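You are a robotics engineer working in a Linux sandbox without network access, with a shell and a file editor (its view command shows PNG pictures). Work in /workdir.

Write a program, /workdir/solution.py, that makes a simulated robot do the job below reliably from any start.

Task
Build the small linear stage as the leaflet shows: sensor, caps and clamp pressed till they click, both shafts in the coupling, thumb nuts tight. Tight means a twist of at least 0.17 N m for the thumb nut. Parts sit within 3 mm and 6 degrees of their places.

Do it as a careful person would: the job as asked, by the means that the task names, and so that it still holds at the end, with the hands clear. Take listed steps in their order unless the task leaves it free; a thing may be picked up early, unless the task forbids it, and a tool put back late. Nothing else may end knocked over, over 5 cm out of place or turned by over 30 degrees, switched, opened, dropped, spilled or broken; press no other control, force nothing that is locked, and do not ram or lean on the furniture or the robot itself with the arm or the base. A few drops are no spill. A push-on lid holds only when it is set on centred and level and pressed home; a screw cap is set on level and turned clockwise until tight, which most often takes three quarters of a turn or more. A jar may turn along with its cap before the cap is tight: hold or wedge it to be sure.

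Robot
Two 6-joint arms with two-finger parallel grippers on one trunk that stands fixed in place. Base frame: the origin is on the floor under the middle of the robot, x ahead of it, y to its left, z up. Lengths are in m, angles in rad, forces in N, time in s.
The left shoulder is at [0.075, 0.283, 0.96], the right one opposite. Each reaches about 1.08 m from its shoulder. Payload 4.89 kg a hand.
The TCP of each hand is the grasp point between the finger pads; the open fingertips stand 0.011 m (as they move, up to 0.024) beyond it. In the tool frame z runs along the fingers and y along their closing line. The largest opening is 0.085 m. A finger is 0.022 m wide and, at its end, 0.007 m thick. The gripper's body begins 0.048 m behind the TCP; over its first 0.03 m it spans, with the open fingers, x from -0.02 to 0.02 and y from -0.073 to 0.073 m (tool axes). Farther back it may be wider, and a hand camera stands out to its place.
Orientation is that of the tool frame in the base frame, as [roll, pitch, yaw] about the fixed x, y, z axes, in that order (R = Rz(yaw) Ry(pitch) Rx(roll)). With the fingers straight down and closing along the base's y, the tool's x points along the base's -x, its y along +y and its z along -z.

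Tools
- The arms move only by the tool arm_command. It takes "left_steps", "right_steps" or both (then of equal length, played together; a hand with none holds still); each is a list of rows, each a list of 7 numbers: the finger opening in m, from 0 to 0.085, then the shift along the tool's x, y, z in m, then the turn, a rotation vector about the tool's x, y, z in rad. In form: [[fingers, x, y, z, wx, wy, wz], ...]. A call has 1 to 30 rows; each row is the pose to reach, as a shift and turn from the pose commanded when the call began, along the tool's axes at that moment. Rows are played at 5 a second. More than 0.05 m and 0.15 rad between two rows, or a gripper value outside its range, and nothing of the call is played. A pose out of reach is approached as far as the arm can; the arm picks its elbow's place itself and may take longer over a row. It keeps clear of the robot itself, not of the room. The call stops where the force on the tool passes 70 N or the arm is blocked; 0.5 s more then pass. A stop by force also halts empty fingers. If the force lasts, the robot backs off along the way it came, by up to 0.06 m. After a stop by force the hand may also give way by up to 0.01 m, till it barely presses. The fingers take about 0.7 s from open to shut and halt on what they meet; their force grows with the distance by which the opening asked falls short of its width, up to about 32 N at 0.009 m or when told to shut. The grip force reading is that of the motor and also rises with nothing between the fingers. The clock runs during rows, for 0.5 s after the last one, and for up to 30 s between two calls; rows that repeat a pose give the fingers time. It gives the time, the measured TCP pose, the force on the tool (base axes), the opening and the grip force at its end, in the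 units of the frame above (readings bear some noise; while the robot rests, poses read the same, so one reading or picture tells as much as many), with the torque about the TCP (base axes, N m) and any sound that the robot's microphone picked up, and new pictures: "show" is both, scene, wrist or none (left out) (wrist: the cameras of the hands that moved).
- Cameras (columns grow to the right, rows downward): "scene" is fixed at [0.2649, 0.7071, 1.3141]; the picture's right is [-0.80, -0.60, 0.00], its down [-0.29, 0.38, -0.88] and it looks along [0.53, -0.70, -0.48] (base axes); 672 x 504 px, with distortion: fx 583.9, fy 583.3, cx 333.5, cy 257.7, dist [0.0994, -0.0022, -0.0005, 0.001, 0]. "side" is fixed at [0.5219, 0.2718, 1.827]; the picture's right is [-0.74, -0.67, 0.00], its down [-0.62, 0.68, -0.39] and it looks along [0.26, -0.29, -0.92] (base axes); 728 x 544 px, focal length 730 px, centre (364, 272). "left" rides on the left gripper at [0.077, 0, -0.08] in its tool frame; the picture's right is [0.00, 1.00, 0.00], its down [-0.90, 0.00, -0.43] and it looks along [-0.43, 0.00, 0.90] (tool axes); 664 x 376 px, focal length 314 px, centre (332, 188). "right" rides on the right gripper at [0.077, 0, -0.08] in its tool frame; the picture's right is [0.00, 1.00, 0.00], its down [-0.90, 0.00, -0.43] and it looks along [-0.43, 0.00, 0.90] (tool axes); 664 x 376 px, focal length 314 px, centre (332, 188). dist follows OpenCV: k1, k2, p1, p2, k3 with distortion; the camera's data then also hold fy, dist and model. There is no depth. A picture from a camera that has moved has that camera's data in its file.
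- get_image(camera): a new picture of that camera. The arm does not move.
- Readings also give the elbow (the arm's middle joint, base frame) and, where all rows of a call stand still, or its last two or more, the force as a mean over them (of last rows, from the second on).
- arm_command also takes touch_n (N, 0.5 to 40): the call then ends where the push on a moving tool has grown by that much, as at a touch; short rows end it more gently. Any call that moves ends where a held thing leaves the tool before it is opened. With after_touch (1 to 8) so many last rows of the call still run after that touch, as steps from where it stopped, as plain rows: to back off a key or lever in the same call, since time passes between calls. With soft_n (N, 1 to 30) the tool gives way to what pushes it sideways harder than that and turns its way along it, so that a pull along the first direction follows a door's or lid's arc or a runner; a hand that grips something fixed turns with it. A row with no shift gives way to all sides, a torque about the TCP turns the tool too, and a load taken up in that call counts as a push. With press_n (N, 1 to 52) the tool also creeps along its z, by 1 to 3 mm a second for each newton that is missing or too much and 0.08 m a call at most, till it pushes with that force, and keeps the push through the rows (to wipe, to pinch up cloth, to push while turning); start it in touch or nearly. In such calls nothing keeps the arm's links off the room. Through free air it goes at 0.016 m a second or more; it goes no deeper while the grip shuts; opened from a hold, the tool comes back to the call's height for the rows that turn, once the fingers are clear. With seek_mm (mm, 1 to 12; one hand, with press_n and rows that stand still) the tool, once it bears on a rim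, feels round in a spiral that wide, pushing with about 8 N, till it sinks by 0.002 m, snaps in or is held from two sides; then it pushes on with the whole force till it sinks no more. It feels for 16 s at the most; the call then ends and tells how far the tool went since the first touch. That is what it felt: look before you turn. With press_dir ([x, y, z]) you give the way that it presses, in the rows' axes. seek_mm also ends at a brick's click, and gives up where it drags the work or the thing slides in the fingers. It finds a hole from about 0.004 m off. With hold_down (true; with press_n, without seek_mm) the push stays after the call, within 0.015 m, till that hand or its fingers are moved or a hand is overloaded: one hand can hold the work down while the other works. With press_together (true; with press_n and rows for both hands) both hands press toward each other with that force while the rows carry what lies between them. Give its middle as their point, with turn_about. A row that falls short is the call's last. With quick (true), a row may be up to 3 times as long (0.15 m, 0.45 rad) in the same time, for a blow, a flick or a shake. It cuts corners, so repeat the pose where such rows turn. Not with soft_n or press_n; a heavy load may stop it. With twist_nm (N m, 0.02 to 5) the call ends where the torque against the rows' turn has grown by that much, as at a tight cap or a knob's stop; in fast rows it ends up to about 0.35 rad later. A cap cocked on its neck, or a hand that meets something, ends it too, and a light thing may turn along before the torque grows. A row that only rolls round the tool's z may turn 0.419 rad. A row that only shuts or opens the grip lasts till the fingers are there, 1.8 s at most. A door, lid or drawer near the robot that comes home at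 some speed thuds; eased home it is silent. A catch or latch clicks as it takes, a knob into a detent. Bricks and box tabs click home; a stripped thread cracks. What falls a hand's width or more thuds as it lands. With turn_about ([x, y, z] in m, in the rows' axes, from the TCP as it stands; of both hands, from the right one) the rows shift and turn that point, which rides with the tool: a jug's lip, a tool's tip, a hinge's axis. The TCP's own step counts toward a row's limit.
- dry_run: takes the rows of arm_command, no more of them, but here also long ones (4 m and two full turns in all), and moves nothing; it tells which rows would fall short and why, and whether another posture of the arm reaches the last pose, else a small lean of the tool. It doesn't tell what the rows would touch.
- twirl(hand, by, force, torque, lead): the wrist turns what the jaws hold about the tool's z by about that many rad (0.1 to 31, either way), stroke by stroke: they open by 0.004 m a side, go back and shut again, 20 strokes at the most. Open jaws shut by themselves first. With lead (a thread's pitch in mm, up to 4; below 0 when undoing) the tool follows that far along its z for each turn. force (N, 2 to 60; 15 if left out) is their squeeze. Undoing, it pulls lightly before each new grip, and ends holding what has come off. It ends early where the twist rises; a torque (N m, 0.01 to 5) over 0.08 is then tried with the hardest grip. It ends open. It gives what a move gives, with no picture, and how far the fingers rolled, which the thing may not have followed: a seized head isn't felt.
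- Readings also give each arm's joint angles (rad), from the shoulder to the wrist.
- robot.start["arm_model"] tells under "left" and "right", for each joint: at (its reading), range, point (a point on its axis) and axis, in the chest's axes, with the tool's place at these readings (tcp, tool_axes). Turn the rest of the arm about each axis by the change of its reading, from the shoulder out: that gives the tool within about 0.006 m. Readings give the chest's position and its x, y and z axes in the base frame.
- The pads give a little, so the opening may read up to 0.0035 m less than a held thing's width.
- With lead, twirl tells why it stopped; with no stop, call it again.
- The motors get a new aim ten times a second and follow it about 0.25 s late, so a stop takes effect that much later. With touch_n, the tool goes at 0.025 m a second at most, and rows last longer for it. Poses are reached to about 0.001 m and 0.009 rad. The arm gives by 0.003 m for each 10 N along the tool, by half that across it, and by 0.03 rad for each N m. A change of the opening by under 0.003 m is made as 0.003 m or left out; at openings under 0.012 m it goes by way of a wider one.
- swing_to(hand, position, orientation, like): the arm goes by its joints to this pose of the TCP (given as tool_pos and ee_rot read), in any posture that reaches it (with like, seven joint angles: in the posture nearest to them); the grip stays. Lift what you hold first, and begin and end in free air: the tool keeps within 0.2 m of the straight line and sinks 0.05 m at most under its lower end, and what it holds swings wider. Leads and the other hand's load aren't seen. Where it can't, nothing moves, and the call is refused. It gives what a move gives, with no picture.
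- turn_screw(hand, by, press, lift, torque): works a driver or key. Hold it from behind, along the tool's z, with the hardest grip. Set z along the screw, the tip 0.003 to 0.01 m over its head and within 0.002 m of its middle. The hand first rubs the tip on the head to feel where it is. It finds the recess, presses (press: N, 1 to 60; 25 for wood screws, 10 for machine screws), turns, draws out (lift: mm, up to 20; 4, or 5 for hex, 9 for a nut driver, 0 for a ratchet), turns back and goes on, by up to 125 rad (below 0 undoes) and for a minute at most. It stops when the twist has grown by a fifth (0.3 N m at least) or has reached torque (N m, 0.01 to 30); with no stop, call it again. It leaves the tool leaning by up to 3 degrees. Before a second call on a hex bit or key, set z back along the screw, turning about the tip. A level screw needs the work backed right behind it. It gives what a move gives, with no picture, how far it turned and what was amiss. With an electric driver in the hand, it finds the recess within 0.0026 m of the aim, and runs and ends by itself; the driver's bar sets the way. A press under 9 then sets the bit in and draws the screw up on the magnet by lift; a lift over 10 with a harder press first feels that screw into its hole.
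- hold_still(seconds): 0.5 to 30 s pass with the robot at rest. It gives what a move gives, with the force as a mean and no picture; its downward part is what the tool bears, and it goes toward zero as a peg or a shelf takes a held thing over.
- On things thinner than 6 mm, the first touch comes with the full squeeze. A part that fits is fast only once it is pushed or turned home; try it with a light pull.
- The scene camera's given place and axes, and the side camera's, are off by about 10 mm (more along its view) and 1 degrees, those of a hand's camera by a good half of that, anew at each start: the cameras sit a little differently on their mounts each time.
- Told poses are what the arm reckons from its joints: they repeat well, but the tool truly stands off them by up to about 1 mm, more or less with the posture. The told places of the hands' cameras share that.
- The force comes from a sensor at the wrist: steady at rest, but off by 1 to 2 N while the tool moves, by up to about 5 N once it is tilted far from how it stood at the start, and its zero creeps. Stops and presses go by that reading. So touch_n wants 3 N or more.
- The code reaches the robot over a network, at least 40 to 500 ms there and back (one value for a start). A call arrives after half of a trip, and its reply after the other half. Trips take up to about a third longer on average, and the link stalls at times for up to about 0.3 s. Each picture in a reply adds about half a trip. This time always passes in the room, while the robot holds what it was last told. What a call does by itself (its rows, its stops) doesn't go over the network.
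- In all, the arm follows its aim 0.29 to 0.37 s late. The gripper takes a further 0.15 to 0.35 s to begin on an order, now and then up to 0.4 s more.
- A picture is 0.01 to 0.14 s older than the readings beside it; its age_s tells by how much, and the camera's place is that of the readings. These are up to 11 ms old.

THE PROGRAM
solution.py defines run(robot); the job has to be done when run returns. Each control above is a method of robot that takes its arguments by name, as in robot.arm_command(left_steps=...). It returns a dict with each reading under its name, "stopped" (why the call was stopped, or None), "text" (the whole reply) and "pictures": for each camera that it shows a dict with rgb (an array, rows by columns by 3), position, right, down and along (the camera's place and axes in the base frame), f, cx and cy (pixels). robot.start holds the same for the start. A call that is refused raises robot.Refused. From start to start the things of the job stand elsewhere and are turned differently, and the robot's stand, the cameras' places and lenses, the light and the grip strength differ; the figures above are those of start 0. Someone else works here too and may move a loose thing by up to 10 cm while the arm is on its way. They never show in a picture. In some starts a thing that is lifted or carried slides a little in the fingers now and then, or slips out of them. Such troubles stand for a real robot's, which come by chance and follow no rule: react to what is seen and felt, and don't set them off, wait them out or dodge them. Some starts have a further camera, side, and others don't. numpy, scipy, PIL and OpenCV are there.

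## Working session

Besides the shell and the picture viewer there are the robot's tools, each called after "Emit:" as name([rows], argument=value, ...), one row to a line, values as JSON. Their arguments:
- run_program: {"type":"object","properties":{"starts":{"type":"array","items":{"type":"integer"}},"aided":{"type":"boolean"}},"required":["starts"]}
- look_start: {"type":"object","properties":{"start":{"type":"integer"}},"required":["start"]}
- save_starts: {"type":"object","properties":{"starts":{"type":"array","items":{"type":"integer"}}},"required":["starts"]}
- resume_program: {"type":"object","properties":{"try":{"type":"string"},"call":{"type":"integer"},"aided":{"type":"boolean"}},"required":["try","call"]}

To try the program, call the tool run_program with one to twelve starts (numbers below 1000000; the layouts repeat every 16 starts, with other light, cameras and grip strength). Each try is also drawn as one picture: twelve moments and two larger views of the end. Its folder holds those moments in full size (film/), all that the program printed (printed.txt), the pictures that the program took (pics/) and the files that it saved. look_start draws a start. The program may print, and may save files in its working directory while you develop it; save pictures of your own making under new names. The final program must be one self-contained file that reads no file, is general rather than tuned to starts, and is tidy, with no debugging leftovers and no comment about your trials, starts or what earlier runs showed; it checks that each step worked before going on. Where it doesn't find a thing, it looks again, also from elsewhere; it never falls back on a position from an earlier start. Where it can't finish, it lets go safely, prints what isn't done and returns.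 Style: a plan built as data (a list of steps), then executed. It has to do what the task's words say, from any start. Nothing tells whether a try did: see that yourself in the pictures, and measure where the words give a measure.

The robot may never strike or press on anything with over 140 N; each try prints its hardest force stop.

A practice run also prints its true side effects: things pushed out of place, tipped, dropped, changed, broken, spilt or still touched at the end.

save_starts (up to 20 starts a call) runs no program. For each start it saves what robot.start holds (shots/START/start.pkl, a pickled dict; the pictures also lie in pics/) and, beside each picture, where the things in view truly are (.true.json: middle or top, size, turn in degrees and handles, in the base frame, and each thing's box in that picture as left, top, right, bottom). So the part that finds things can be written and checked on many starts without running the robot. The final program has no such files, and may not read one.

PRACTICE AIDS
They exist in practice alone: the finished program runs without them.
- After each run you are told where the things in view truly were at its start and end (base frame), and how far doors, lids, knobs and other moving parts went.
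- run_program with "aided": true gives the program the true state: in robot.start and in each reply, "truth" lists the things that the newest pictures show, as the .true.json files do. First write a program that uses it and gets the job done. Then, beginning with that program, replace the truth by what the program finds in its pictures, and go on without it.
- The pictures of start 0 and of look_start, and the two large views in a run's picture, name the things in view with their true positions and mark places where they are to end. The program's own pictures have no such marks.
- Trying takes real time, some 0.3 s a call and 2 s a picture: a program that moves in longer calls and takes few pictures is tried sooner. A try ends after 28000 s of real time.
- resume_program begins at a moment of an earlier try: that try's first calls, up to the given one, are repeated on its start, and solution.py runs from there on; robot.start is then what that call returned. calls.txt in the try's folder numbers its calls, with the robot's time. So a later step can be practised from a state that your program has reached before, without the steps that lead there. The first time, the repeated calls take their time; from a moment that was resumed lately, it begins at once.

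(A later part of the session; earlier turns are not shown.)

```bash
cd /workdir && cat dev/src/3*.py dev/src/4*.py
```

```text
# ---------------------------------------------------------------- arms

GIVE = 0.6 * MM
PLAY = np.repeat([0.6 * MM, 0.3 * DEG], 3)


class Arm:
    """An arm's geometry, in the posture that it has at the start."""

    def __init__(self, model, chest):
        points, axes = np.array(model["point"]) + chest, np.array(model["axis"])
        tcp, across = np.array(model["tcp"]) + chest, axes[1]
        self.base = points[0]
        self.upper, self.fore = (np.linalg.norm(np.cross(points[a] - points[b], across)) for a, b in ((3, 1), (4, 3)))
        self.hand = np.linalg.norm(np.cross(tcp - points[5], axes[5]))
        wrist = points[5] + axes[5] * (axes[5] @ (tcp - points[5]))
        self.wrist = np.linalg.norm(np.cross(wrist - points[4], across))
        self.aside = (wrist - self.base) @ across

    def posture(self, tool):
        """For one tool pose or many: the arm's heading, spare reach, last joint's roll and wrist joints' places."""
        third = tool[..., :3, 3] - self.hand * tool[..., :3, 2]
        x, y, _ = (third - self.base).T
        heading = np.arctan2(y, x) - np.arcsin(np.clip(self.aside / np.hypot(x, y), -1, 1))
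        across = np.array([-np.sin(heading), np.cos(heading), 0 * heading]).T
        ahead = unit(np.cross(tool[..., :3, 2], across))
        second = third - self.wrist * ahead
        first = second - self.aside * across
        spare = self.upper + self.fore - np.linalg.norm(first - self.base, axis=-1)
        roll = np.arctan2(-np.sum(tool[..., :3, 1] * ahead, -1), -np.sum(tool[..., :3, 0] * ahead, -1))
        return heading, spare, roll, np.array([first, second, third])

    def reaches(self, tool):
        _, spare, roll, _ = self.posture(tool)
        return spare > 0.005 and abs(roll) < 165 * DEG

    def split(self, tool):
        """A tool pose as the arguments of downward(), with the yaw counted the way that the wrist can turn."""
        heading = self.posture(tool)[0]
        *_, z, w = Rotation.from_matrix((tool @ inverse(DOWN))[:3, :3]).as_quat()
        yaw = heading + (2 * np.arctan2(z, w) - heading + np.pi) % (2 * np.pi) - np.pi
        return np.r_[tool[:3, 3], yaw, turn_of(pose(turn=-yaw * Z) @ tool @ inverse(DOWN))]


class Hand:
    """One arm's motions, readings and camera.

    aim is the commanded pose of the tool and tool the measured one. load is the thing in the fingers;
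    taken and held are its poses in the tool's frame, as it was gripped and as it was last seen.
    """

    def __init__(self, robot, name):
        self.robot, self.name = robot, name
        self.arm = Arm(robot.start["arm_model"][name], np.array(robot.start["chest position"]))
        self.home = downward((0.55, 1.25 * self.arm.base[1], TABLE_Z + 0.3))
        self.mount = self.table_colour = None
        self.grip, self.heard = OPEN, ""
        self.load = self.taken = self.held = None
        self.note(robot.start)
        self.look()
        self.aim = self.tool

    def note(self, reply):
        """Takes the readings from a reply."""
        self.tool = pose(reply[f"{self.name}_tool_pos"], Rotation.from_euler("xyz", reply[f"{self.name}_ee_rot"]).as_rotvec())
        self.opening = reply[f"{self.name}_grip_width"]
        self.stopped = reply.get("stopped") or ""
        self.heard += str(reply.get("heard") or "")
        if self.load:
            self.load.place = self.tool @ self.held

    def order(self, control, **arguments):
        try:
            reply = control(**arguments)
        except self.robot.Refused as refusal:
            raise Trouble(f"the {self.name} arm refused an order: {refusal}") from refusal
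        self.note(reply)
        return reply

    def look(self):
        picture = self.robot.get_image(camera=self.name)["pictures"][self.name]
        if self.mount is None:
            axes = Rotation.from_matrix(np.c_[picture["right"], picture["down"], picture["along"]])
            self.mount = inverse(self.tool) @ pose(picture["position"], axes.as_rotvec())
        return View(self, picture, self.tool, self.opening)

    def play(self, poses, **options):
        """Plays tool poses as the rows of one call. Returns whether the call was stopped."""
        steps = [inverse(self.aim) @ goal for goal in poses]
        rows = [[float(value) for value in (self.grip, *step[:3, 3], *turn_of(step))] for step in steps]
        self.order(self.robot.arm_command, **{f"{self.name}_steps": rows}, **options)
        if "on the row's line" in self.stopped:
            way = unit(poses[-1][:3, 3] - self.aim[:3, 3])
            nearest = min(poses, key=lambda row: gap(row, self.tool))
            self.aim = shifted(nearest, way * (way @ (self.tool[:3, 3] - nearest[:3, 3])))
        else:
            self.aim = self.tool if self.stopped else poses[-1]
        if self.load and (self.opening < 5 * MM or "left the tool" in self.stopped):
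            lost, self.load = self.load, None
            lost.place = shifted(lost.place, (lost.kind.resting()[2, 3] - lost.place[2, 3]) * Z)
            raise Trouble(f"the {lost.kind.name} slipped out of the fingers")
        return bool(self.stopped)

    def route(self, goals, step):
        """The poses, a row apart, on the straight legs through these goals."""
        poses, start = [], self.arm.split(self.aim)
        for goal in goals:
            change = self.arm.split(goal) - start
            turn = abs(change[3]) + np.linalg.norm(change[4:])
            count = int(max(np.linalg.norm(change[:3]) / step, turn / 0.14)) + 1
            for share in np.arange(1, count + 1) / count:
                row = start + share * change
                poses.append(downward(row[:3], row[3], row[4:]))
            start = start + change
        return poses

    def move(self, *goals, step=0.012):
        """Moves through the goals, in free air, and corrects the reckoned aim by where the tool comes to rest."""
        poses = self.route(goals, step)
        for first in range(0, len(poses), 24):
            stretch = poses[first:first + 24]
            if self.play(stretch + stretch[-1:]):
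                raise Trouble(f"the {self.name} arm was stopped: {self.stopped}")
            error = np.r_[self.tool[:3, 3] - self.aim[:3, 3], turn_of(self.tool @ inverse(self.aim))]
            self.aim = nudged(self.aim, error - 0.7 * np.clip(error, -PLAY, PLAY))

    def push(self, shift, force, step=1.5 * MM):
        """Moves straight until the push has grown by this force, and eases off there. Returns whether it has."""
        count = min(int(np.linalg.norm(shift) / step) + 1, 30)
        return self.play([shifted(self.aim, shift * (row + 1) / count) for row in range(count)], touch_n=force)

    def edge_to(self, point, force):
        """Moves straight to a point, unless something resists with this force twice. Returns whether it got there."""
        return not all(self.push(point - self.aim[:3, 3], force, step=4 * MM) for _ in range(2))

        self.grip = min(opening, OPEN)
        self.play([self.aim])

    def twirl(self, **arguments):
        """Turns what is between the fingers about the tool's axis. Returns how far the fingers rolled."""
        reply = self.order(self.robot.twirl, hand=self.name, force=20, **arguments)
        self.aim, self.grip = self.tool, self.opening
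        return reply["fingers rolled"]

    def release(self):
        """Opens the fingers a little and draws them back."""
        self.load = None
        self.set_grip(self.grip or self.opening + 9 * MM)
        self.move(shifted(self.aim, -0.035 * self.aim[:3, 2]))


# ---------------------------------------------------------------- the table and the ways across it

SURE = 0.4
CRUISE = TABLE_Z + 0.1
DETOURS = np.array([(0, 0, 0), (-10, 0, 0), (-22, 0, 0), (-3, 5, 0), (-3, -5, 0), (-16, 9, 0), (-16, -9, 0)]) / 100
LOOKOUTS = {"right": ((0.70, -0.55, 0), (0.86, -0.50, 12), (0.80, -0.17, 12), (0.68, -0.15, 0)),
            "left": ((0.68, 0.33, 0), (0.84, 0.40, 12), (0.80, 0.10, 12))}


def lowest(shape, place):
    return carry(place, shape.corners)[:, 2].min()


class Cell:
    """The two hands and what is known of the things on the table."""

    def __init__(self, robot, parts):
        self.hands = [Hand(robot, name) for name in LOOKOUTS]
        self.things = {name: Thing(KINDS[name.split()[-1]]) for name in ("bed", "leaflet", "rest", *parts)}
        self.bed = self.things["bed"]
        self.top = None

    def bodies(self, *but):
        """The (shape, pose) pairs of the things whose places are known."""
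        return [thing.body for thing in self.things.values() if thing.place is not None and thing not in but]

    def stage(self, *but):
        """The bed and the parts that are fitted to it, as one shape."""
        parts = [thing for thing in self.things.values() if thing.seat is not None and thing not in but]
        return Shape(*BED.prisms, *[prism.moved(part.seat) for part in parts for prism in part.kind.shape.prisms])

    def join(self, thing, seat):
        """Notes a part as one with the bed, at this pose on it."""
        thing.place, thing.seat = None, seat
        self.bed.kind = replace(self.bed.kind, shape=self.stage())

    def separate(self, thing):
        """Notes a part as loose."""
        if thing.seat is not None:
            thing.place, thing.seat = self.bed.place @ thing.seat, None
            self.bed.kind = replace(self.bed.kind, shape=self.stage())

    @property
    def lookers(self):
        """The hands to look with: one that holds something stays over the table."""
        return [hand for hand in self.hands if hand.load] or self.hands

    def free(self, hand, tool, opening, margin, *but):
        """Whether the hand reaches this pose and stays that far from the table and the things."""
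        if not hand.arm.reaches(tool) or lowest(gripper(opening), tool) < TABLE_Z + margin:
            return False
        wrist = hand.arm.posture(tool)[3]
        return wrist[:, 2].min() > TABLE_Z + 0.09 and not any(
            touches((gripper(opening), tool), (shape, place), margin)
            or shape.distance(carry(inverse(place), wrist)).min() < 0.065 + 2 * margin for shape, place in self.bodies(*but))

    def passable(self, hand, goals):
        """Whether the hand and its load get through these goals; the room they need shrinks toward both ends."""
        for tool in hand.route(goals, 0.015):
            margin = min(0.012, 0.25 * min(gap(tool, end)[0] for end in (hand.aim, goals[-1])) - 0.01)
            if not self.free(hand, tool, max(hand.grip, hand.opening), margin, hand.load):
                return False
            if hand.load and any(touches((hand.load.kind.shape, tool @ hand.held), body, margin)
                                 for body in self.bodies(hand.load)):
                return False
        return True

    def raised(self, hand, tool, height=CRUISE, most=1.0):
        """A pose lifted, by so much at most, till hand and load are at this height, and drawn back into reach."""
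        bottom = lowest(gripper(hand.opening), tool)
        if hand.load:
            bottom = min(bottom, lowest(hand.load.kind.shape, tool @ hand.held))
        tool = shifted(tool, np.clip(height - bottom, 0, most) * Z)
        inward = unit((hand.arm.base - hand.arm.posture(tool)[3][0]) * (1, 1, 0))
        return shifted(tool, inward * 1.2 * max(0.011 - hand.arm.posture(tool)[1], 0))

    def travel(self, hand, goal):
        """Parks the other hand, and takes this one up, across and down to the goal."""
        for other in self.hands:
            if other is not hand and goal is not hand.home and gap(other.aim, other.home)[0] > 0.02:
                self.travel(other, other.home)
        detours = sorted(product(DETOURS, repeat=2), key=np.linalg.norm)
        for (first, second), height in product(detours, (CRUISE, CRUISE + 0.05)):
            goals = [self.raised(hand, hand.aim, height, 0.03), self.raised(hand, shifted(hand.aim, first), height),
                     self.raised(hand, shifted(goal, second), height), self.raised(hand, goal, height, 0.03), goal]
            if self.passable(hand, goals):
                return hand.move(*goals, step=0.025 if hand.load else 0.04)
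        raise Trouble(f"the {hand.name} hand finds no free way")

    def look_from(self, hand, tool):
        hand.grip = hand.grip if hand.load else OPEN
        self.travel(hand, tool)
        return hand.look()

    def look_at(self, shape, place, round_by=0.0):
        """A view of a shape's place from near by."""
        middle = carry(place, (shape.low + shape.high) / 2)
        hands = sorted(self.lookers, key=lambda hand: np.linalg.norm(middle - hand.arm.base))
        for farther, hand, yaw, lean in product((0, 0.06, 0.14), hands, (0, -30, 30), range(0, 40, 8)):
            tool = downward(middle, yaw * DEG + round_by, -lean * DEG * Y)
            camera = tool @ hand.mount
            tool = shifted(tool, middle - camera[:3, 3] - (0.21 + 0.4 * shape.radius + farther) * camera[:3, 2])
            if self.free(hand, tool, OPEN, 0.015, hand.load):
                return self.look_from(hand, tool)
        raise Trouble("there is no free place to look from")

    def look_round(self, hand):
        """The views from all of a hand's lookouts."""
        return [self.look_from(hand, downward((x, y, TABLE_Z + 0.32), 0, -lean * DEG * Y))
                for x, y, lean in LOOKOUTS[hand.name]]

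    def spot(self, thing, views, within=2.0):
        """Searches the views for a thing, lying any way, near its last place. Returns whether it was found."""
        kind, others = thing.kind, self.bodies(thing)

        def region(reach):
            return self.top if thing.place is None else np.clip(thing.place[:2, 3] + [[-reach], [reach]], *self.top)

        found = [(SURE, None)] + detect(kind, [kind.resting(floor=floor) for floor in {kind.floor, 0.0}], views,
                                        region(within), others)
        if max(found, key=first_of)[0] < kind.plain:
            found += detect(kind, [kind.resting(turn) for turn in kind.tumbles], views, region(within), others)
        if max(found, key=first_of)[0] < kind.plain and len(views) > 1 and thing.place is not None and thing is not self.bed:
            fallen = detect_fallen(kind, views, region(0.17 + kind.shape.radius), others)
            found += [(0.8 * score + 0.2 * SURE, place) for score, place in fallen]
        _, place = max(found, key=first_of)
        if place is not None:
            thing.place = place
        return place is not None

    def survey(self):
        """Finds the table, the things on it and the true places of the hands' cameras."""
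        views = {hand: self.look_round(hand) for hand in self.hands}
        everything = sum(views.values(), [])
        for hand in self.hands:
            find_pads(hand, views[hand])
            calibrate(hand, views[hand], [])
        self.top = table_top(everything)
        things = sorted(self.things.values(), key=lambda thing: list(KINDS).index(thing.kind.name))
        steady = [thing for thing in things if self.spot(thing, everything) and thing.kind.shape is not LEAFLET]
        for hand in self.hands:
            calibrate(hand, views[hand], steady)
        for thing in things:
            if thing.place is None:
                any(self.spot(thing, [view]) for view in reversed(everything))

    def review(self, view, *but):
        """Looks for each loose thing that this view should show, and does not, near where it was."""
        for thing in self.things.values():
            if thing.place is None or thing in but or thing.kind.shape is LEAFLET:
                continue
            shape, others = thing.kind.shape, self.bodies(thing)
            if any(edge.share > 0.4 for edge in outlines([view], *thing.body, others)):
                if judge(shape, fit(*thing.body, [view], others), [view], others) < 0.25:
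                    self.spot(thing, [view], within=0.13)

    def inspect(self, thing):
        """Looks for a thing at its last place from near by, and from three sides if in doubt. Returns whether it was found."""
        for _ in range(3):
            last, views = thing.place, []
            for turn in (0, 70, -70):
                views.append(self.look_at(*thing.body, turn * DEG))
                self.review(views[-1], thing, views[-1].hand.load)
                score, place = best_way_round(thing.kind, last, views, self.bodies(thing))
                if score > thing.kind.plain:
                    thing.place = place
                    return True
            if not self.spot(thing, views, within=0.3):
                break
            if gap(last, thing.place)[0] < 0.03:
                return True
        return False

    def find(self, thing):
        """Finds a loose thing: where it was last, else from the lookouts."""
        if thing.place is None or not self.inspect(thing):
            if not any(self.spot(thing, self.look_round(hand)) and self.inspect(thing) for hand in self.lookers):
                raise Trouble(f"the {thing.kind.name} is nowhere to be seen")
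```

```bash
cd /workdir && cat dev/src/5*.py
```

```text
# ---------------------------------------------------------------- picking up and laying down

STOPOVER = 0.8
IN_FINGERS = np.array([0.0005, 0.0005, 0.0003, 0.004, 0.008, 0.006])
SLID_IN_FINGERS = np.array([0.006, 0.0005, 0.006, 0.01, 0.2, 0.01])


def lean_of(tool):
    return np.arccos(np.clip(-tool[..., 2, 2], -1, 1))


class Hold(NamedTuple):
    """A way to hold a thing: with which hand and grasp and, for the thing at some place, at which tool pose."""
    cost: float
    hand: Hand
    grasp: Grasp
    tool: np.ndarray = None

    @property
    def way(self):
        return self.hand, self.grasp


def choices(cell, grasps):
    return [Hold(grasp.cost, hand, grasp) for grasp in grasps for hand in cell.hands]


def has_room(cell, thing, hold):
    """Whether the hand can come to a hold and shut there without touching anything but the faces that it grips."""
    _, hand, grasp, tool = hold
    return all(cell.free(hand, tool @ pose(-back * Z), grasp.opening, margin, thing)
               for back, margin in ((0, 1.2 * MM), (0.02, 1.2 * MM), (0.05, 3 * MM))) and not any(
        touches((gripper(grasp.opening - shut), grasp.tool), (thing.kind.shape, pose()), MM) for shut in (0, 6 * MM))


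def holds(cell, thing, place, options, lean_cost=1.5, most_lean=62 * DEG):
    """Those of the options that are free and in reach for a thing at this place, cheapest first."""
    poses, found, given = place @ np.array(thing.kind.symmetries), [], set()
    for hand in {option.hand for option in options}:
        own = [option for option in options if option.hand is hand]
        tools = (poses @ np.array([option.grasp.tool for option in own])[:, None]).reshape(-1, 4, 4)
        _, spare, roll, _ = hand.arm.posture(tools)
        costs = lean_cost * lean_of(tools) ** 2 + 0.02 * roll ** 2 + 10 * np.maximum(0.03 - spare, 0)
        for index in np.flatnonzero((lean_of(tools) < most_lean) & (spare > 0.012) & (abs(roll) < 155 * DEG)):
            option = own[index // len(poses)]
            found.append(Hold(option.cost + costs[index], hand, option.grasp, tools[index]))
    for hold in sorted(found, key=first_of):
        if hold.way not in given and has_room(cell, thing, hold):
            given.add(hold.way)
            yield hold


def far_holds(cell, thing):
    """A few holds on a thing that is hard to get at. They are askew to its faces, and do for bringing it nearer."""
    kind, grasps = thing.kind, []
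    for grasp, cant, skew in product(kind.grasps, np.arange(-5, 6) * 7 * DEG, np.arange(-5, 6) * 7 * DEG):
        if lean_of(thing.place @ grasp.tool) < 80 * DEG and np.hypot(cant, skew) < min(0.012 / grasp.width, 0.65):
            askew = grasp.askew(cant, skew)
            swing = thing.place[2, :3] @ np.cross(grasp.tool[:3, 1], askew.tool[:3, 1])
            if abs(swing) * kind.shape.radius < 0.02:
                grasps.append(askew)
    return list(islice(holds(cell, thing, thing.place, choices(cell, grasps), most_lean=76 * DEG), 12))


def clear_spots(cell, thing):
    """A few well separated places on the table with much room round them."""
    low, high = cell.top
    grid = np.stack(np.meshgrid(np.arange(low[0] + 0.07, low[0] + 0.3, 0.02), np.arange(low[1] + 0.1, high[1] - 0.1, 0.02),
                                TABLE_Z + 4 * MM), -1).reshape(-1, 3)
    room = np.min([shape.distance(carry(inverse(place), grid)) for shape, place in cell.bodies(thing)], 0)
    room = np.minimum(room, grid[:, 0] - low[0])
    spots = []
    for index in np.argsort(abs(grid[:, 1]) / 20 - np.minimum(room, 0.1)):
        if room[index] > 0.04 and all(np.linalg.norm(grid[index] - spot) > 0.1 for spot in spots):
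            spots.append(grid[index])
    return [spot * (1, 1, 0) for spot in spots[:7]]


def stopovers(cell, thing, turn, starts, ends):
    """The ways to lay a thing down, turned so, and take it anew: (cost, the first hold, the tool pose at the stop)."""
    for spot, yaw in product(clear_spots(cell, thing), range(0, 360, 30)):
        stop = pose(spot, yaw * DEG * Z) @ thing.kind.resting(turn)
        if not any(touches((thing.kind.shape, stop), body, 0.02) for body in cell.bodies(thing)):
            for down in islice(holds(cell, thing, stop, starts, most_lean=76 * DEG), 1):
                onward = next((hold.cost for hold in holds(cell, thing, stop, ends)), 20)
                way = gap(thing.place, stop)[0] + gap(stop, ends[0].tool)[0] - gap(thing.place, ends[0].tool)[0]
                start = next(start for start in starts if start.way == down.way)
                yield STOPOVER + down.cost + onward + way, start, down.tool


def plan_grasp(cell, thing, ends):
    """The hold to take a thing with to come to one of the end holds, and the tool pose at a stopover, if need be."""
    starts = list(holds(cell, thing, thing.place, choices(cell, thing.kind.grasps))) or far_holds(cell, thing)
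    plans = [(start.cost + end.cost, start, None) for start, end in product(starts, ends) if start.way == end.way]
    for turn in (UPRIGHT, *thing.kind.tumbles):
        if all(cost > STOPOVER + ends[0].cost for cost, *_ in plans):
            plans += stopovers(cell, thing, turn, starts, ends)
        if plans:
            return min(plans, key=first_of)[1:]
    raise Trouble(f"no hand gets at the {thing.kind.name}")


def take_hold(cell, thing, hold):
    """Shuts the fingers on a thing, after a last look at it from just above."""
    _, hand, grasp, tool = hold
    shape, held = thing.kind.shape, inverse(tool) @ thing.place
    hand.grip = grasp.opening
    cell.travel(hand, shifted(tool, -0.05 * tool[:3, 2]))
    views, others = [hand.look()], cell.bodies(thing)
    place = fit(*thing.body, views, others)
    if judge(shape, place, views, others) < 0.25 or gap(place, thing.place)[0] > 5 * MM:
        raise Trouble(f"the {thing.kind.name} is no longer where it was")
    thing.place = shifted(thing.place, (place[:3, 3] - thing.place[:3, 3]) * (1, 1, 0))
    tool = thing.place @ inverse(held)
    hand.move(shifted(tool, -0.045 * tool[:3, 2]))
    if hand.edge_to(tool[:3, 3], 6):
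        hand.set_grip(0)
    if not -3.5 * MM < hand.opening - grasp.width < 3.5 * MM + grasp.slack or hand.grip:
        grasp.cost += 0.3
        hand.release()
        raise Trouble(f"the fingers did not close on the {thing.kind.name} as they should")
    hand.load = thing
    hand.taken = hand.held = shifted(inverse(grasp.tool), (inverse(hand.tool) @ tool)[:3, 3] * (1, 0, 1))


def withdraw(hand, shift):
    """Draws the load away gently, and lets go of one that holds fast."""
    start, name = hand.aim[:3, 3], hand.load.kind.name
    if not hand.edge_to(start + shift, 7):
        hand.edge_to(start, 10)
        hand.release()
        raise Trouble(f"the {name} is stuck")


def measure_load(cell, hand, view):
    """Measures how the load sits in the fingers: as it was taken, unless the view shows that it has slid."""
    shape, others, axes = hand.load.kind.shape, cell.bodies(hand.load), hand.tool[:3, :3]
    place = fit(shape, hand.tool @ hand.taken, [view], others, IN_FINGERS, axes)
    unmoved = np.less(gap(place, hand.tool @ hand.taken), (1.7 * MM, 2.5 * DEG)).all()
    found = [(judge(shape, place, [view], others) + (0.15 if unmoved else -0.15), place)]
    for x, z, turn in ((0, 0, 0), *product((0, -5, 5), (0, 5), (0, -12, 12))):
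        start = hand.tool @ nudged(hand.held, np.array([x * MM, 0, z * MM, 0, turn * DEG, 0]))
        place = fit(shape, start, [view], others, SLID_IN_FINGERS, axes, reach=10)
        found.append((judge(shape, place, [view], others), place))
        if max(found, key=first_of)[0] > 0.6:
            break
    hand.load.place = max([(0.3, hand.tool @ hand.held), *found], key=first_of)[1]
    hand.held = inverse(hand.tool) @ hand.load.place


def lower(hand, place, force):
    """Pushes the load down toward a place with this force. Returns how high over it the load stays."""
    hand.push((place[2, 3] - hand.load.place[2, 3] - force * GIVE - 4 * MM) * Z, force)
    return hand.load.place[2, 3] - place[2, 3]


def set_down(hand, place):
    """Lets the load down onto a place, past what rubs on the way. Returns whether it got there."""
    heights = [np.inf, np.inf]
    for force in (4, 8, 12, 16):
        heights.append(lower(hand, place, force))
        if heights[-1] < 2.8 * MM or heights[-1] > heights[-3] - 0.6 * MM:
            break
    return heights[-1] < 4.2 * MM


def lay_down(cell, hand, place):
    """Sets the load down at a place on the table and lets go."""
    thing = hand.load
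    cell.travel(hand, shifted(place, 0.03 * Z) @ inverse(hand.held))
    measure_load(cell, hand, hand.look())
    hand.move(shifted(place, 0.01 * Z) @ inverse(hand.held))
    set_down(hand, place)
    hand.release()
    thing.place = place


def lay_aside(cell, hand):
    """Lays the load down, much as it is held, at the nearest clear spot."""
    thing, stops = hand.load, []
    kind = thing.kind
    for spot, yaw, turn in product(clear_spots(cell, thing), range(0, 360, 30), (UPRIGHT, *kind.tumbles)):
        rest = pose(spot, yaw * DEG * Z) @ kind.resting(turn)
        tool = min((rest @ symmetry @ inverse(hand.held) for symmetry in kind.symmetries), key=lean_of)
        stops.append((np.dot(gap(tool, hand.aim), (1, 0.2)) + lean_of(tool) + 2 * any(turn), tool))
    for _, tool in sorted(stops, key=first_of):
        if cell.free(hand, tool, hand.opening + SPARE_OPENING, 0, thing) and not any(
                touches((kind.shape, tool @ hand.held), body, 0.015) for body in cell.bodies(thing)):
            return lay_down(cell, hand, tool @ hand.held)
    raise Trouble(f"there is no room to lay down the {kind.name}")


def fetch(cell, thing, ends):
    """Gets a thing into a hand with one of these holds, laying it down between where need be."""
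    for _ in range(5):
        cell.find(thing)
        hold, stop = plan_grasp(cell, thing, ends)
        take_hold(cell, thing, hold)
        withdraw(hold.hand, 0.025 * Z)
        if stop is None:
            return hold.hand
        lay_down(cell, hold.hand, stop @ inverse(hold.grasp.tool))
    raise Trouble(f"the {thing.kind.name} could not be taken the right way")
```

```bash
cd /workdir && cat dev/src/6*.py
```

```text
# ---------------------------------------------------------------- fitting the parts

TRIES = 6
TWIST = 0.25
BED_SEEN_AGAIN = np.array([0.005, 0.005, 0.0005, 0.002, 0.002, 0.03])
ALONG_BED = np.array([0.003, 0.0005, 0.0002, 0.01, 0.02, 0.02])
FEELING = [(0, 0), (1, 0), (-1, 0), (0, 0), (0, 1), (0, -1), (1, 1), (-1, -1), (1, -1), (-1, 1), (2, 0), (-2, 0)]


@dataclass(frozen=True)
class Step:
    """What is done with which part, its seat on the bed, and how far above and before the seat it starts (mm)."""
    action: object
    part: str
    place: tuple
    above: float = 0
    before: float = 0
    most_lean: float = 32 * DEG

    @property
    def seat(self):
        return pose(np.array(self.place) * MM)

    @property
    def offset(self):
        return np.array([-self.before, 0, self.above]) * MM


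def measure_bed(cell, view):
    """Measures the bed's pose anew. Returns whether the view shows it near where it was."""
    shape, others = cell.bed.kind.shape, cell.bodies(cell.bed)
    for reach in (6, 14):
        place = fit(shape, cell.bed.place, [view], others, BED_SEEN_AGAIN, reach=reach)
        if judge(shape, place, [view], others, enough=0.08) > 0.38:
            cell.bed.place = place
            return True
    return False


def measure_seat(cell, thing, view):
    """Measures where along the bed a fitted part sits. Returns whether the view shows it sitting properly."""
    if not measure_bed(cell, view):
        cell.find(cell.bed)
        return False
    shape, bed = thing.kind.shape, cell.bed.place
    others = [(cell.stage(thing), bed), *cell.bodies(cell.bed)]
    places = [fit(shape, bed @ shifted(thing.seat, x * MM * X), [view], others, ALONG_BED, bed[:3, :3]) for x in (0, -4, 4)]
    score, place = max(((judge(shape, place, [view], others), place) for place in places), key=first_of)
    seat = shifted(thing.seat, (carry(inverse(bed), place[:3, 3]) - thing.seat[:3, 3]) * X)
    if score < 0.45 or np.greater(gap(place, bed @ seat), (2.2 * MM, 5 * DEG)).any():
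        return False
    cell.join(thing, seat)
    return True


def seen_in_place(cell, thing):
    """Whether a look from one side or another shows a fitted part sitting properly."""
    views = (cell.look_at(thing.kind.shape, cell.bed.place @ thing.seat, turn * DEG) for turn in (0, 60, -60))
    return any(measure_seat(cell, thing, view) for view in views)


def held_in_place(cell, hand, step):
    """Whether a look shows the load in its seat."""
    view = hand.look()
    measure_bed(cell, view)
    measure_load(cell, hand, view)
    return np.less(hand.load.kind.gap(hand.load.place, cell.bed.place @ step.seat), (3.5 * MM, 4 * DEG)).all()


def holds_fast(hand):
    """Whether the load withstands a light pull."""
    return all(hand.push(7 * MM * Z, force, step=0.5 * MM) for force in (4, 5))


def let_go(cell, hand, seat):
    """Leaves the load in this seat."""
    cell.join(hand.load, seat)
    hand.release()


def let_go_and_check(cell, hand, step):
    """Leaves the load in its seat and makes sure by a look that it stays there."""
    thing = hand.load
    let_go(cell, hand, step.seat)
    if not (measure_seat(cell, thing, hand.look()) or seen_in_place(cell, thing)):
        cell.separate(thing)
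        raise Trouble(f"the {step.part} does not sit in its place")


def seat_for(cell, hand, step):
    """The step's seat, turned the way that suits the hand's hold on the part."""
    def awkward(seat):
        tool = cell.bed.place @ seat @ inverse(hand.held)
        return 10 * lean_of(tool) + abs(hand.arm.posture(tool)[2])

    seats = sorted((step.seat @ symmetry for symmetry in hand.load.kind.symmetries), key=awkward)
    for seat in seats:
        tool = cell.bed.place @ seat @ inverse(hand.held)
        if lean_of(tool) < step.most_lean + 2 * DEG and cell.free(hand, tool, hand.opening + SPARE_OPENING, 0, hand.load):
            return seat
    raise Trouble(f"the hand cannot bring the {step.part} to its place as it holds it")


def line_up(cell, hand, step, offset):
    """Brings the load to this offset from its seat, measuring load and bed in the same pictures."""
    def goal():
        return cell.bed.place @ shifted(seat_for(cell, hand, step), offset) @ inverse(hand.held)

    if gap(goal(), hand.aim)[0] > 5 * MM:
        cell.travel(hand, cell.raised(hand, goal()))
    for _ in range(5):
        view = hand.look()
        measure_load(cell, hand, view)
        if not measure_bed(cell, view):
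            raise Trouble("the bed is no longer where it was")
        tool = goal()
        if not cell.passable(hand, [tool]):
            raise Trouble("the way down to the bed is not free")
        off = gap(tool, hand.tool)[0]
        hand.move(tool)
        if off < 2.5 * MM and gap(tool, hand.tool)[0] < MM:
            return
    raise Trouble(f"the {step.part} does not stay in line")


def end_holds(cell, step):
    """The holds with which the step's part can be fitted."""
    thing = cell.things[step.part]
    options = choices(cell, [grasp for grasp in thing.kind.grasps if grasp.fits])
    for offset in (step.offset, np.zeros(3)):
        options = list(holds(cell, thing, cell.bed.place @ shifted(step.seat, offset), options, 8, step.most_lean))
    return options


def draw_bed_nearer(cell, step):
    """Slides the bed across the table, as little as will bring the step's seat well into reach."""
    bed, shape, others = cell.bed, cell.bed.kind.shape, cell.bodies(cell.bed)
    cell.find(bed)
    starts, origin = list(holds(cell, bed, bed.place, choices(cell, bed.kind.grasps))), bed.place
    changes = [np.array([x * MM, y * MM, 0, 0, 0, turn * DEG])
               for x, y, turn in product(range(-15, -160, -15), (0, -25, 25), (0, -8, 8, -16, 16))]
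    for change in sorted(changes, key=lambda change: np.linalg.norm(change[:3]) + 0.2 * abs(change[5])):
        goal = nudged(origin, change)
        if any(touches((shape, nudged(origin, share * change)), body, share * 8 * MM)
               for share in np.linspace(1, 0.2, 5) for body in others):
            continue
        end = next(holds(cell, bed, goal, starts), None)
        bed.place = shifted(goal, 0.012 * X)
        enough, bed.place = end and end_holds(cell, step), origin
        if enough:
            take_hold(cell, bed, end._replace(tool=origin @ end.grasp.tool))
            end.hand.move(end.tool, step=3 * MM)
            end.hand.release()
            return cell.find(bed)
    raise Trouble(f"no hand gets at the place of the {step.part}")


def approaches(cell, step):
    """Fetches the step's part and lines it up; after each miss, draws it back and lines it up a little differently.

    Yields the hand and the place that the part is to be pushed to.
    """
    thing = cell.things[step.part]
    if thing.seat is not None and seen_in_place(cell, thing):
        return
    cell.separate(thing)
    while not end_holds(cell, step):
        draw_bed_nearer(cell, step)
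    hand = fetch(cell, thing, end_holds(cell, step))
    for first, second in FEELING:
        across = (seat_for(cell, hand, step) @ inverse(hand.held))[:3, 1]
        aside = 0.9 * MM * (first * (Z if step.before else np.cross(across, Z)) + second * across)
        line_up(cell, hand, step, aside + step.offset)
        start = hand.aim
        yield hand, cell.bed.place @ shifted(step.seat, aside)
        withdraw(hand, start[:3, 3] - hand.aim[:3, 3])
    raise Trouble(f"the {step.part} does not go into its place")


def set_on(cell, step):
    """Lets a part down onto its seat."""
    for hand, place in approaches(cell, step):
        if set_down(hand, place) and held_in_place(cell, hand, step):
            return let_go_and_check(cell, hand, step)


def click_in(cell, step):
    """Presses a part down till it clicks; where no click is heard, a light pull tells whether it is fast."""
    for hand, place in approaches(cell, step):
        hand.heard = ""
        if set_down(hand, place):
            for force in (26, 38):
                lower(hand, place, force)
                if "snap" in hand.heard or "click" in hand.heard:
                    return let_go(cell, hand, step.seat)
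            if holds_fast(hand):
                return let_go_and_check(cell, hand, step)


def slide(hand, place, way, forces):
    """Pushes the load along a way till it is abreast of a place. Returns how far short of it the load stays."""
    all(hand.push(way * (way @ (place[:3, 3] - hand.load.place[:3, 3])), force, step=MM) for force in forces)
    return way @ (place[:3, 3] - hand.load.place[:3, 3])


def slide_on(cell, step):
    """Lets a part down to the height of the screw and slides it along the bed onto the shaft."""
    for hand, place in approaches(cell, step):
        if slide(hand, place, -Z, (6, 12, 18)) < 1.5 * MM:
            start = hand.aim
            if slide(hand, place, cell.bed.place[:3, 0], (3, 4, 5, 5)) < 2 * MM and held_in_place(cell, hand, step):
                return let_go_and_check(cell, hand, step)
            hand.move(start, step=2 * MM)


def true_up(cell, step):
    """Slides a fitted part along the bed to its place, if it has wandered off."""
    thing = cell.things[step.part]
    for _ in range(TRIES):
        cell.join(thing, step.seat)
        if not seen_in_place(cell, thing):
            break
        off = step.seat[0, 3] - thing.seat[0, 3]
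        if abs(off) < 1.3 * MM:
            return
        cell.separate(thing)
        options = choices(cell, [grasp for grasp in thing.kind.grasps if grasp.fits])
        for hold in islice(holds(cell, thing, thing.place, options, 15), 1):
            take_hold(cell, thing, hold)
            hold.hand.push(off * cell.bed.place[:3, 0], 5, step=0.5 * MM)
            let_go(cell, hold.hand, step.seat)
    raise Trouble(f"the {step.part} does not sit in its place")


def start_thread(cell, step):
    """Sets a thumb nut on its stud and turns it till a light pull shows that the thread has taken."""
    for hand, place in approaches(cell, step):
        if 3 * MM < lower(hand, place, 4) < 9 * MM:
            nut, angle = hand.aim @ hand.held, hand.arm.posture(hand.aim)[2] + 155 * DEG
            rows = [nut @ pose(-1.5 * MM * Z, -share * angle * Z) @ inverse(hand.held) for share in np.linspace(0, 1, 27)]
            hand.play([*rows, shifted(rows[-1], MM * Z)], twist_nm=0.1)
            seat = inverse(cell.bed.place) @ hand.load.place
            if holds_fast(hand):
                return let_go(cell, hand, seat)


def tighten(cell, step):
    """Turns a thumb nut down till it is tight."""
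    thing = cell.things[step.part]
    place = cell.bed.place @ thing.seat
    for _, hand, grasp, tool in islice(holds(cell, thing, place, choices(cell, thing.kind.grasps), 15, step.most_lean), 1):
        hand.grip = grasp.opening
        cell.travel(hand, shifted(tool, 0.03 * Z))
        if hand.edge_to(tool[:3, 3], 6):
            for _ in range(6):
                if hand.twirl(by=31, torque=TWIST, lead=1.0) < 0.6 and "torque asked" in hand.stopped:
                    cell.join(thing, step.seat)
                    hand.release()
                    if measure_seat(cell, thing, hand.look()) or seen_in_place(cell, thing):
                        return
                    raise Trouble(f"the {step.part} is not down on the plate")
        hand.release()
    raise Trouble(f"the {step.part} does not get tight")


# ---------------------------------------------------------------- the plan

def clear_hands(cell):
    """Lays down whatever is held, on a clear spot of the table."""
    for hand in cell.hands:
        if hand.load is cell.bed:
            hand.release()
        elif hand.load:
            lay_aside(cell, hand)


def see_through(cell, step):
    """Tries a step, afresh after each trouble, till it is done."""
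    for tries in range(1, TRIES + 1):
        try:
            if tries > 1 or cell.bed.place is None:
                cell.find(cell.bed)
            clear_hands(cell)
            return step.action(cell, step)
        except Trouble:
            if tries == TRIES:
                raise


def retire(cell):
    """Lets go of what is held, where it is borne, and takes the hands clear."""
    with suppress(Trouble):
        clear_hands(cell)
    for hand in cell.hands:
        with suppress(Trouble):
            if hand.load:
                hand.push((TABLE_Z - hand.aim[2, 3]) * Z, 4)
                hand.release()
            cell.travel(hand, hand.home)


PLAN = [
    Step(click_in, "sensor", (*SOCKET, 35.2), above=13),
    Step(set_on, "carriage", (54, 0, 20.7), above=12),
    Step(set_on, "screw", (54, 0, 46), above=28),
    Step(click_in, "first cap", (BLOCKS_X[0], 0, 58.5), above=13),
    Step(click_in, "second cap", (BLOCKS_X[1], 0, 58.5), above=13),
    Step(slide_on, "coupling", (-64, 0, 46), before=20),
    Step(slide_on, "motor", (-116, 0, 46), above=56, before=19),
    Step(true_up, "coupling", (-64, 0, 46)),
    Step(true_up, "motor", (-116, 0, 46)),
    Step(click_in, "clamp", (POSTS_X, 0, 75.3), above=13),
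    Step(true_up, "carriage", (54, 0, 20.7)),
    Step(set_on, "plate", (54, 0, 62.7), above=21),
    Step(start_thread, "first nut", (36, -20, 77), above=11, most_lean=2 * DEG),
    Step(tighten, "first nut", (36, -20, 77), most_lean=4 * DEG),
    Step(true_up, "plate", (54, 0, 62.7)),
    Step(start_thread, "second nut", (72, 20, 77), above=11, most_lean=2 * DEG),
    Step(tighten, "second nut", (72, 20, 77), most_lean=4 * DEG),
    Step(true_up, "plate", (54, 0, 62.7)),
    Step(true_up, "coupling", (-64, 0, 46)),
]


def run(robot):
    cell = Cell(robot, [step.part for step in PLAN])
    steps = list(PLAN)
    try:
        cell.survey()
        while steps:
            see_through(cell, steps[0])
            steps.pop(0)
        print("The linear stage is built.")
    except Trouble as trouble:
        print(f"Stopped: {trouble}. Not done:", ", ".join(f"{step.part} ({step.action.__name__})" for step in steps))
    retire(cell)
```

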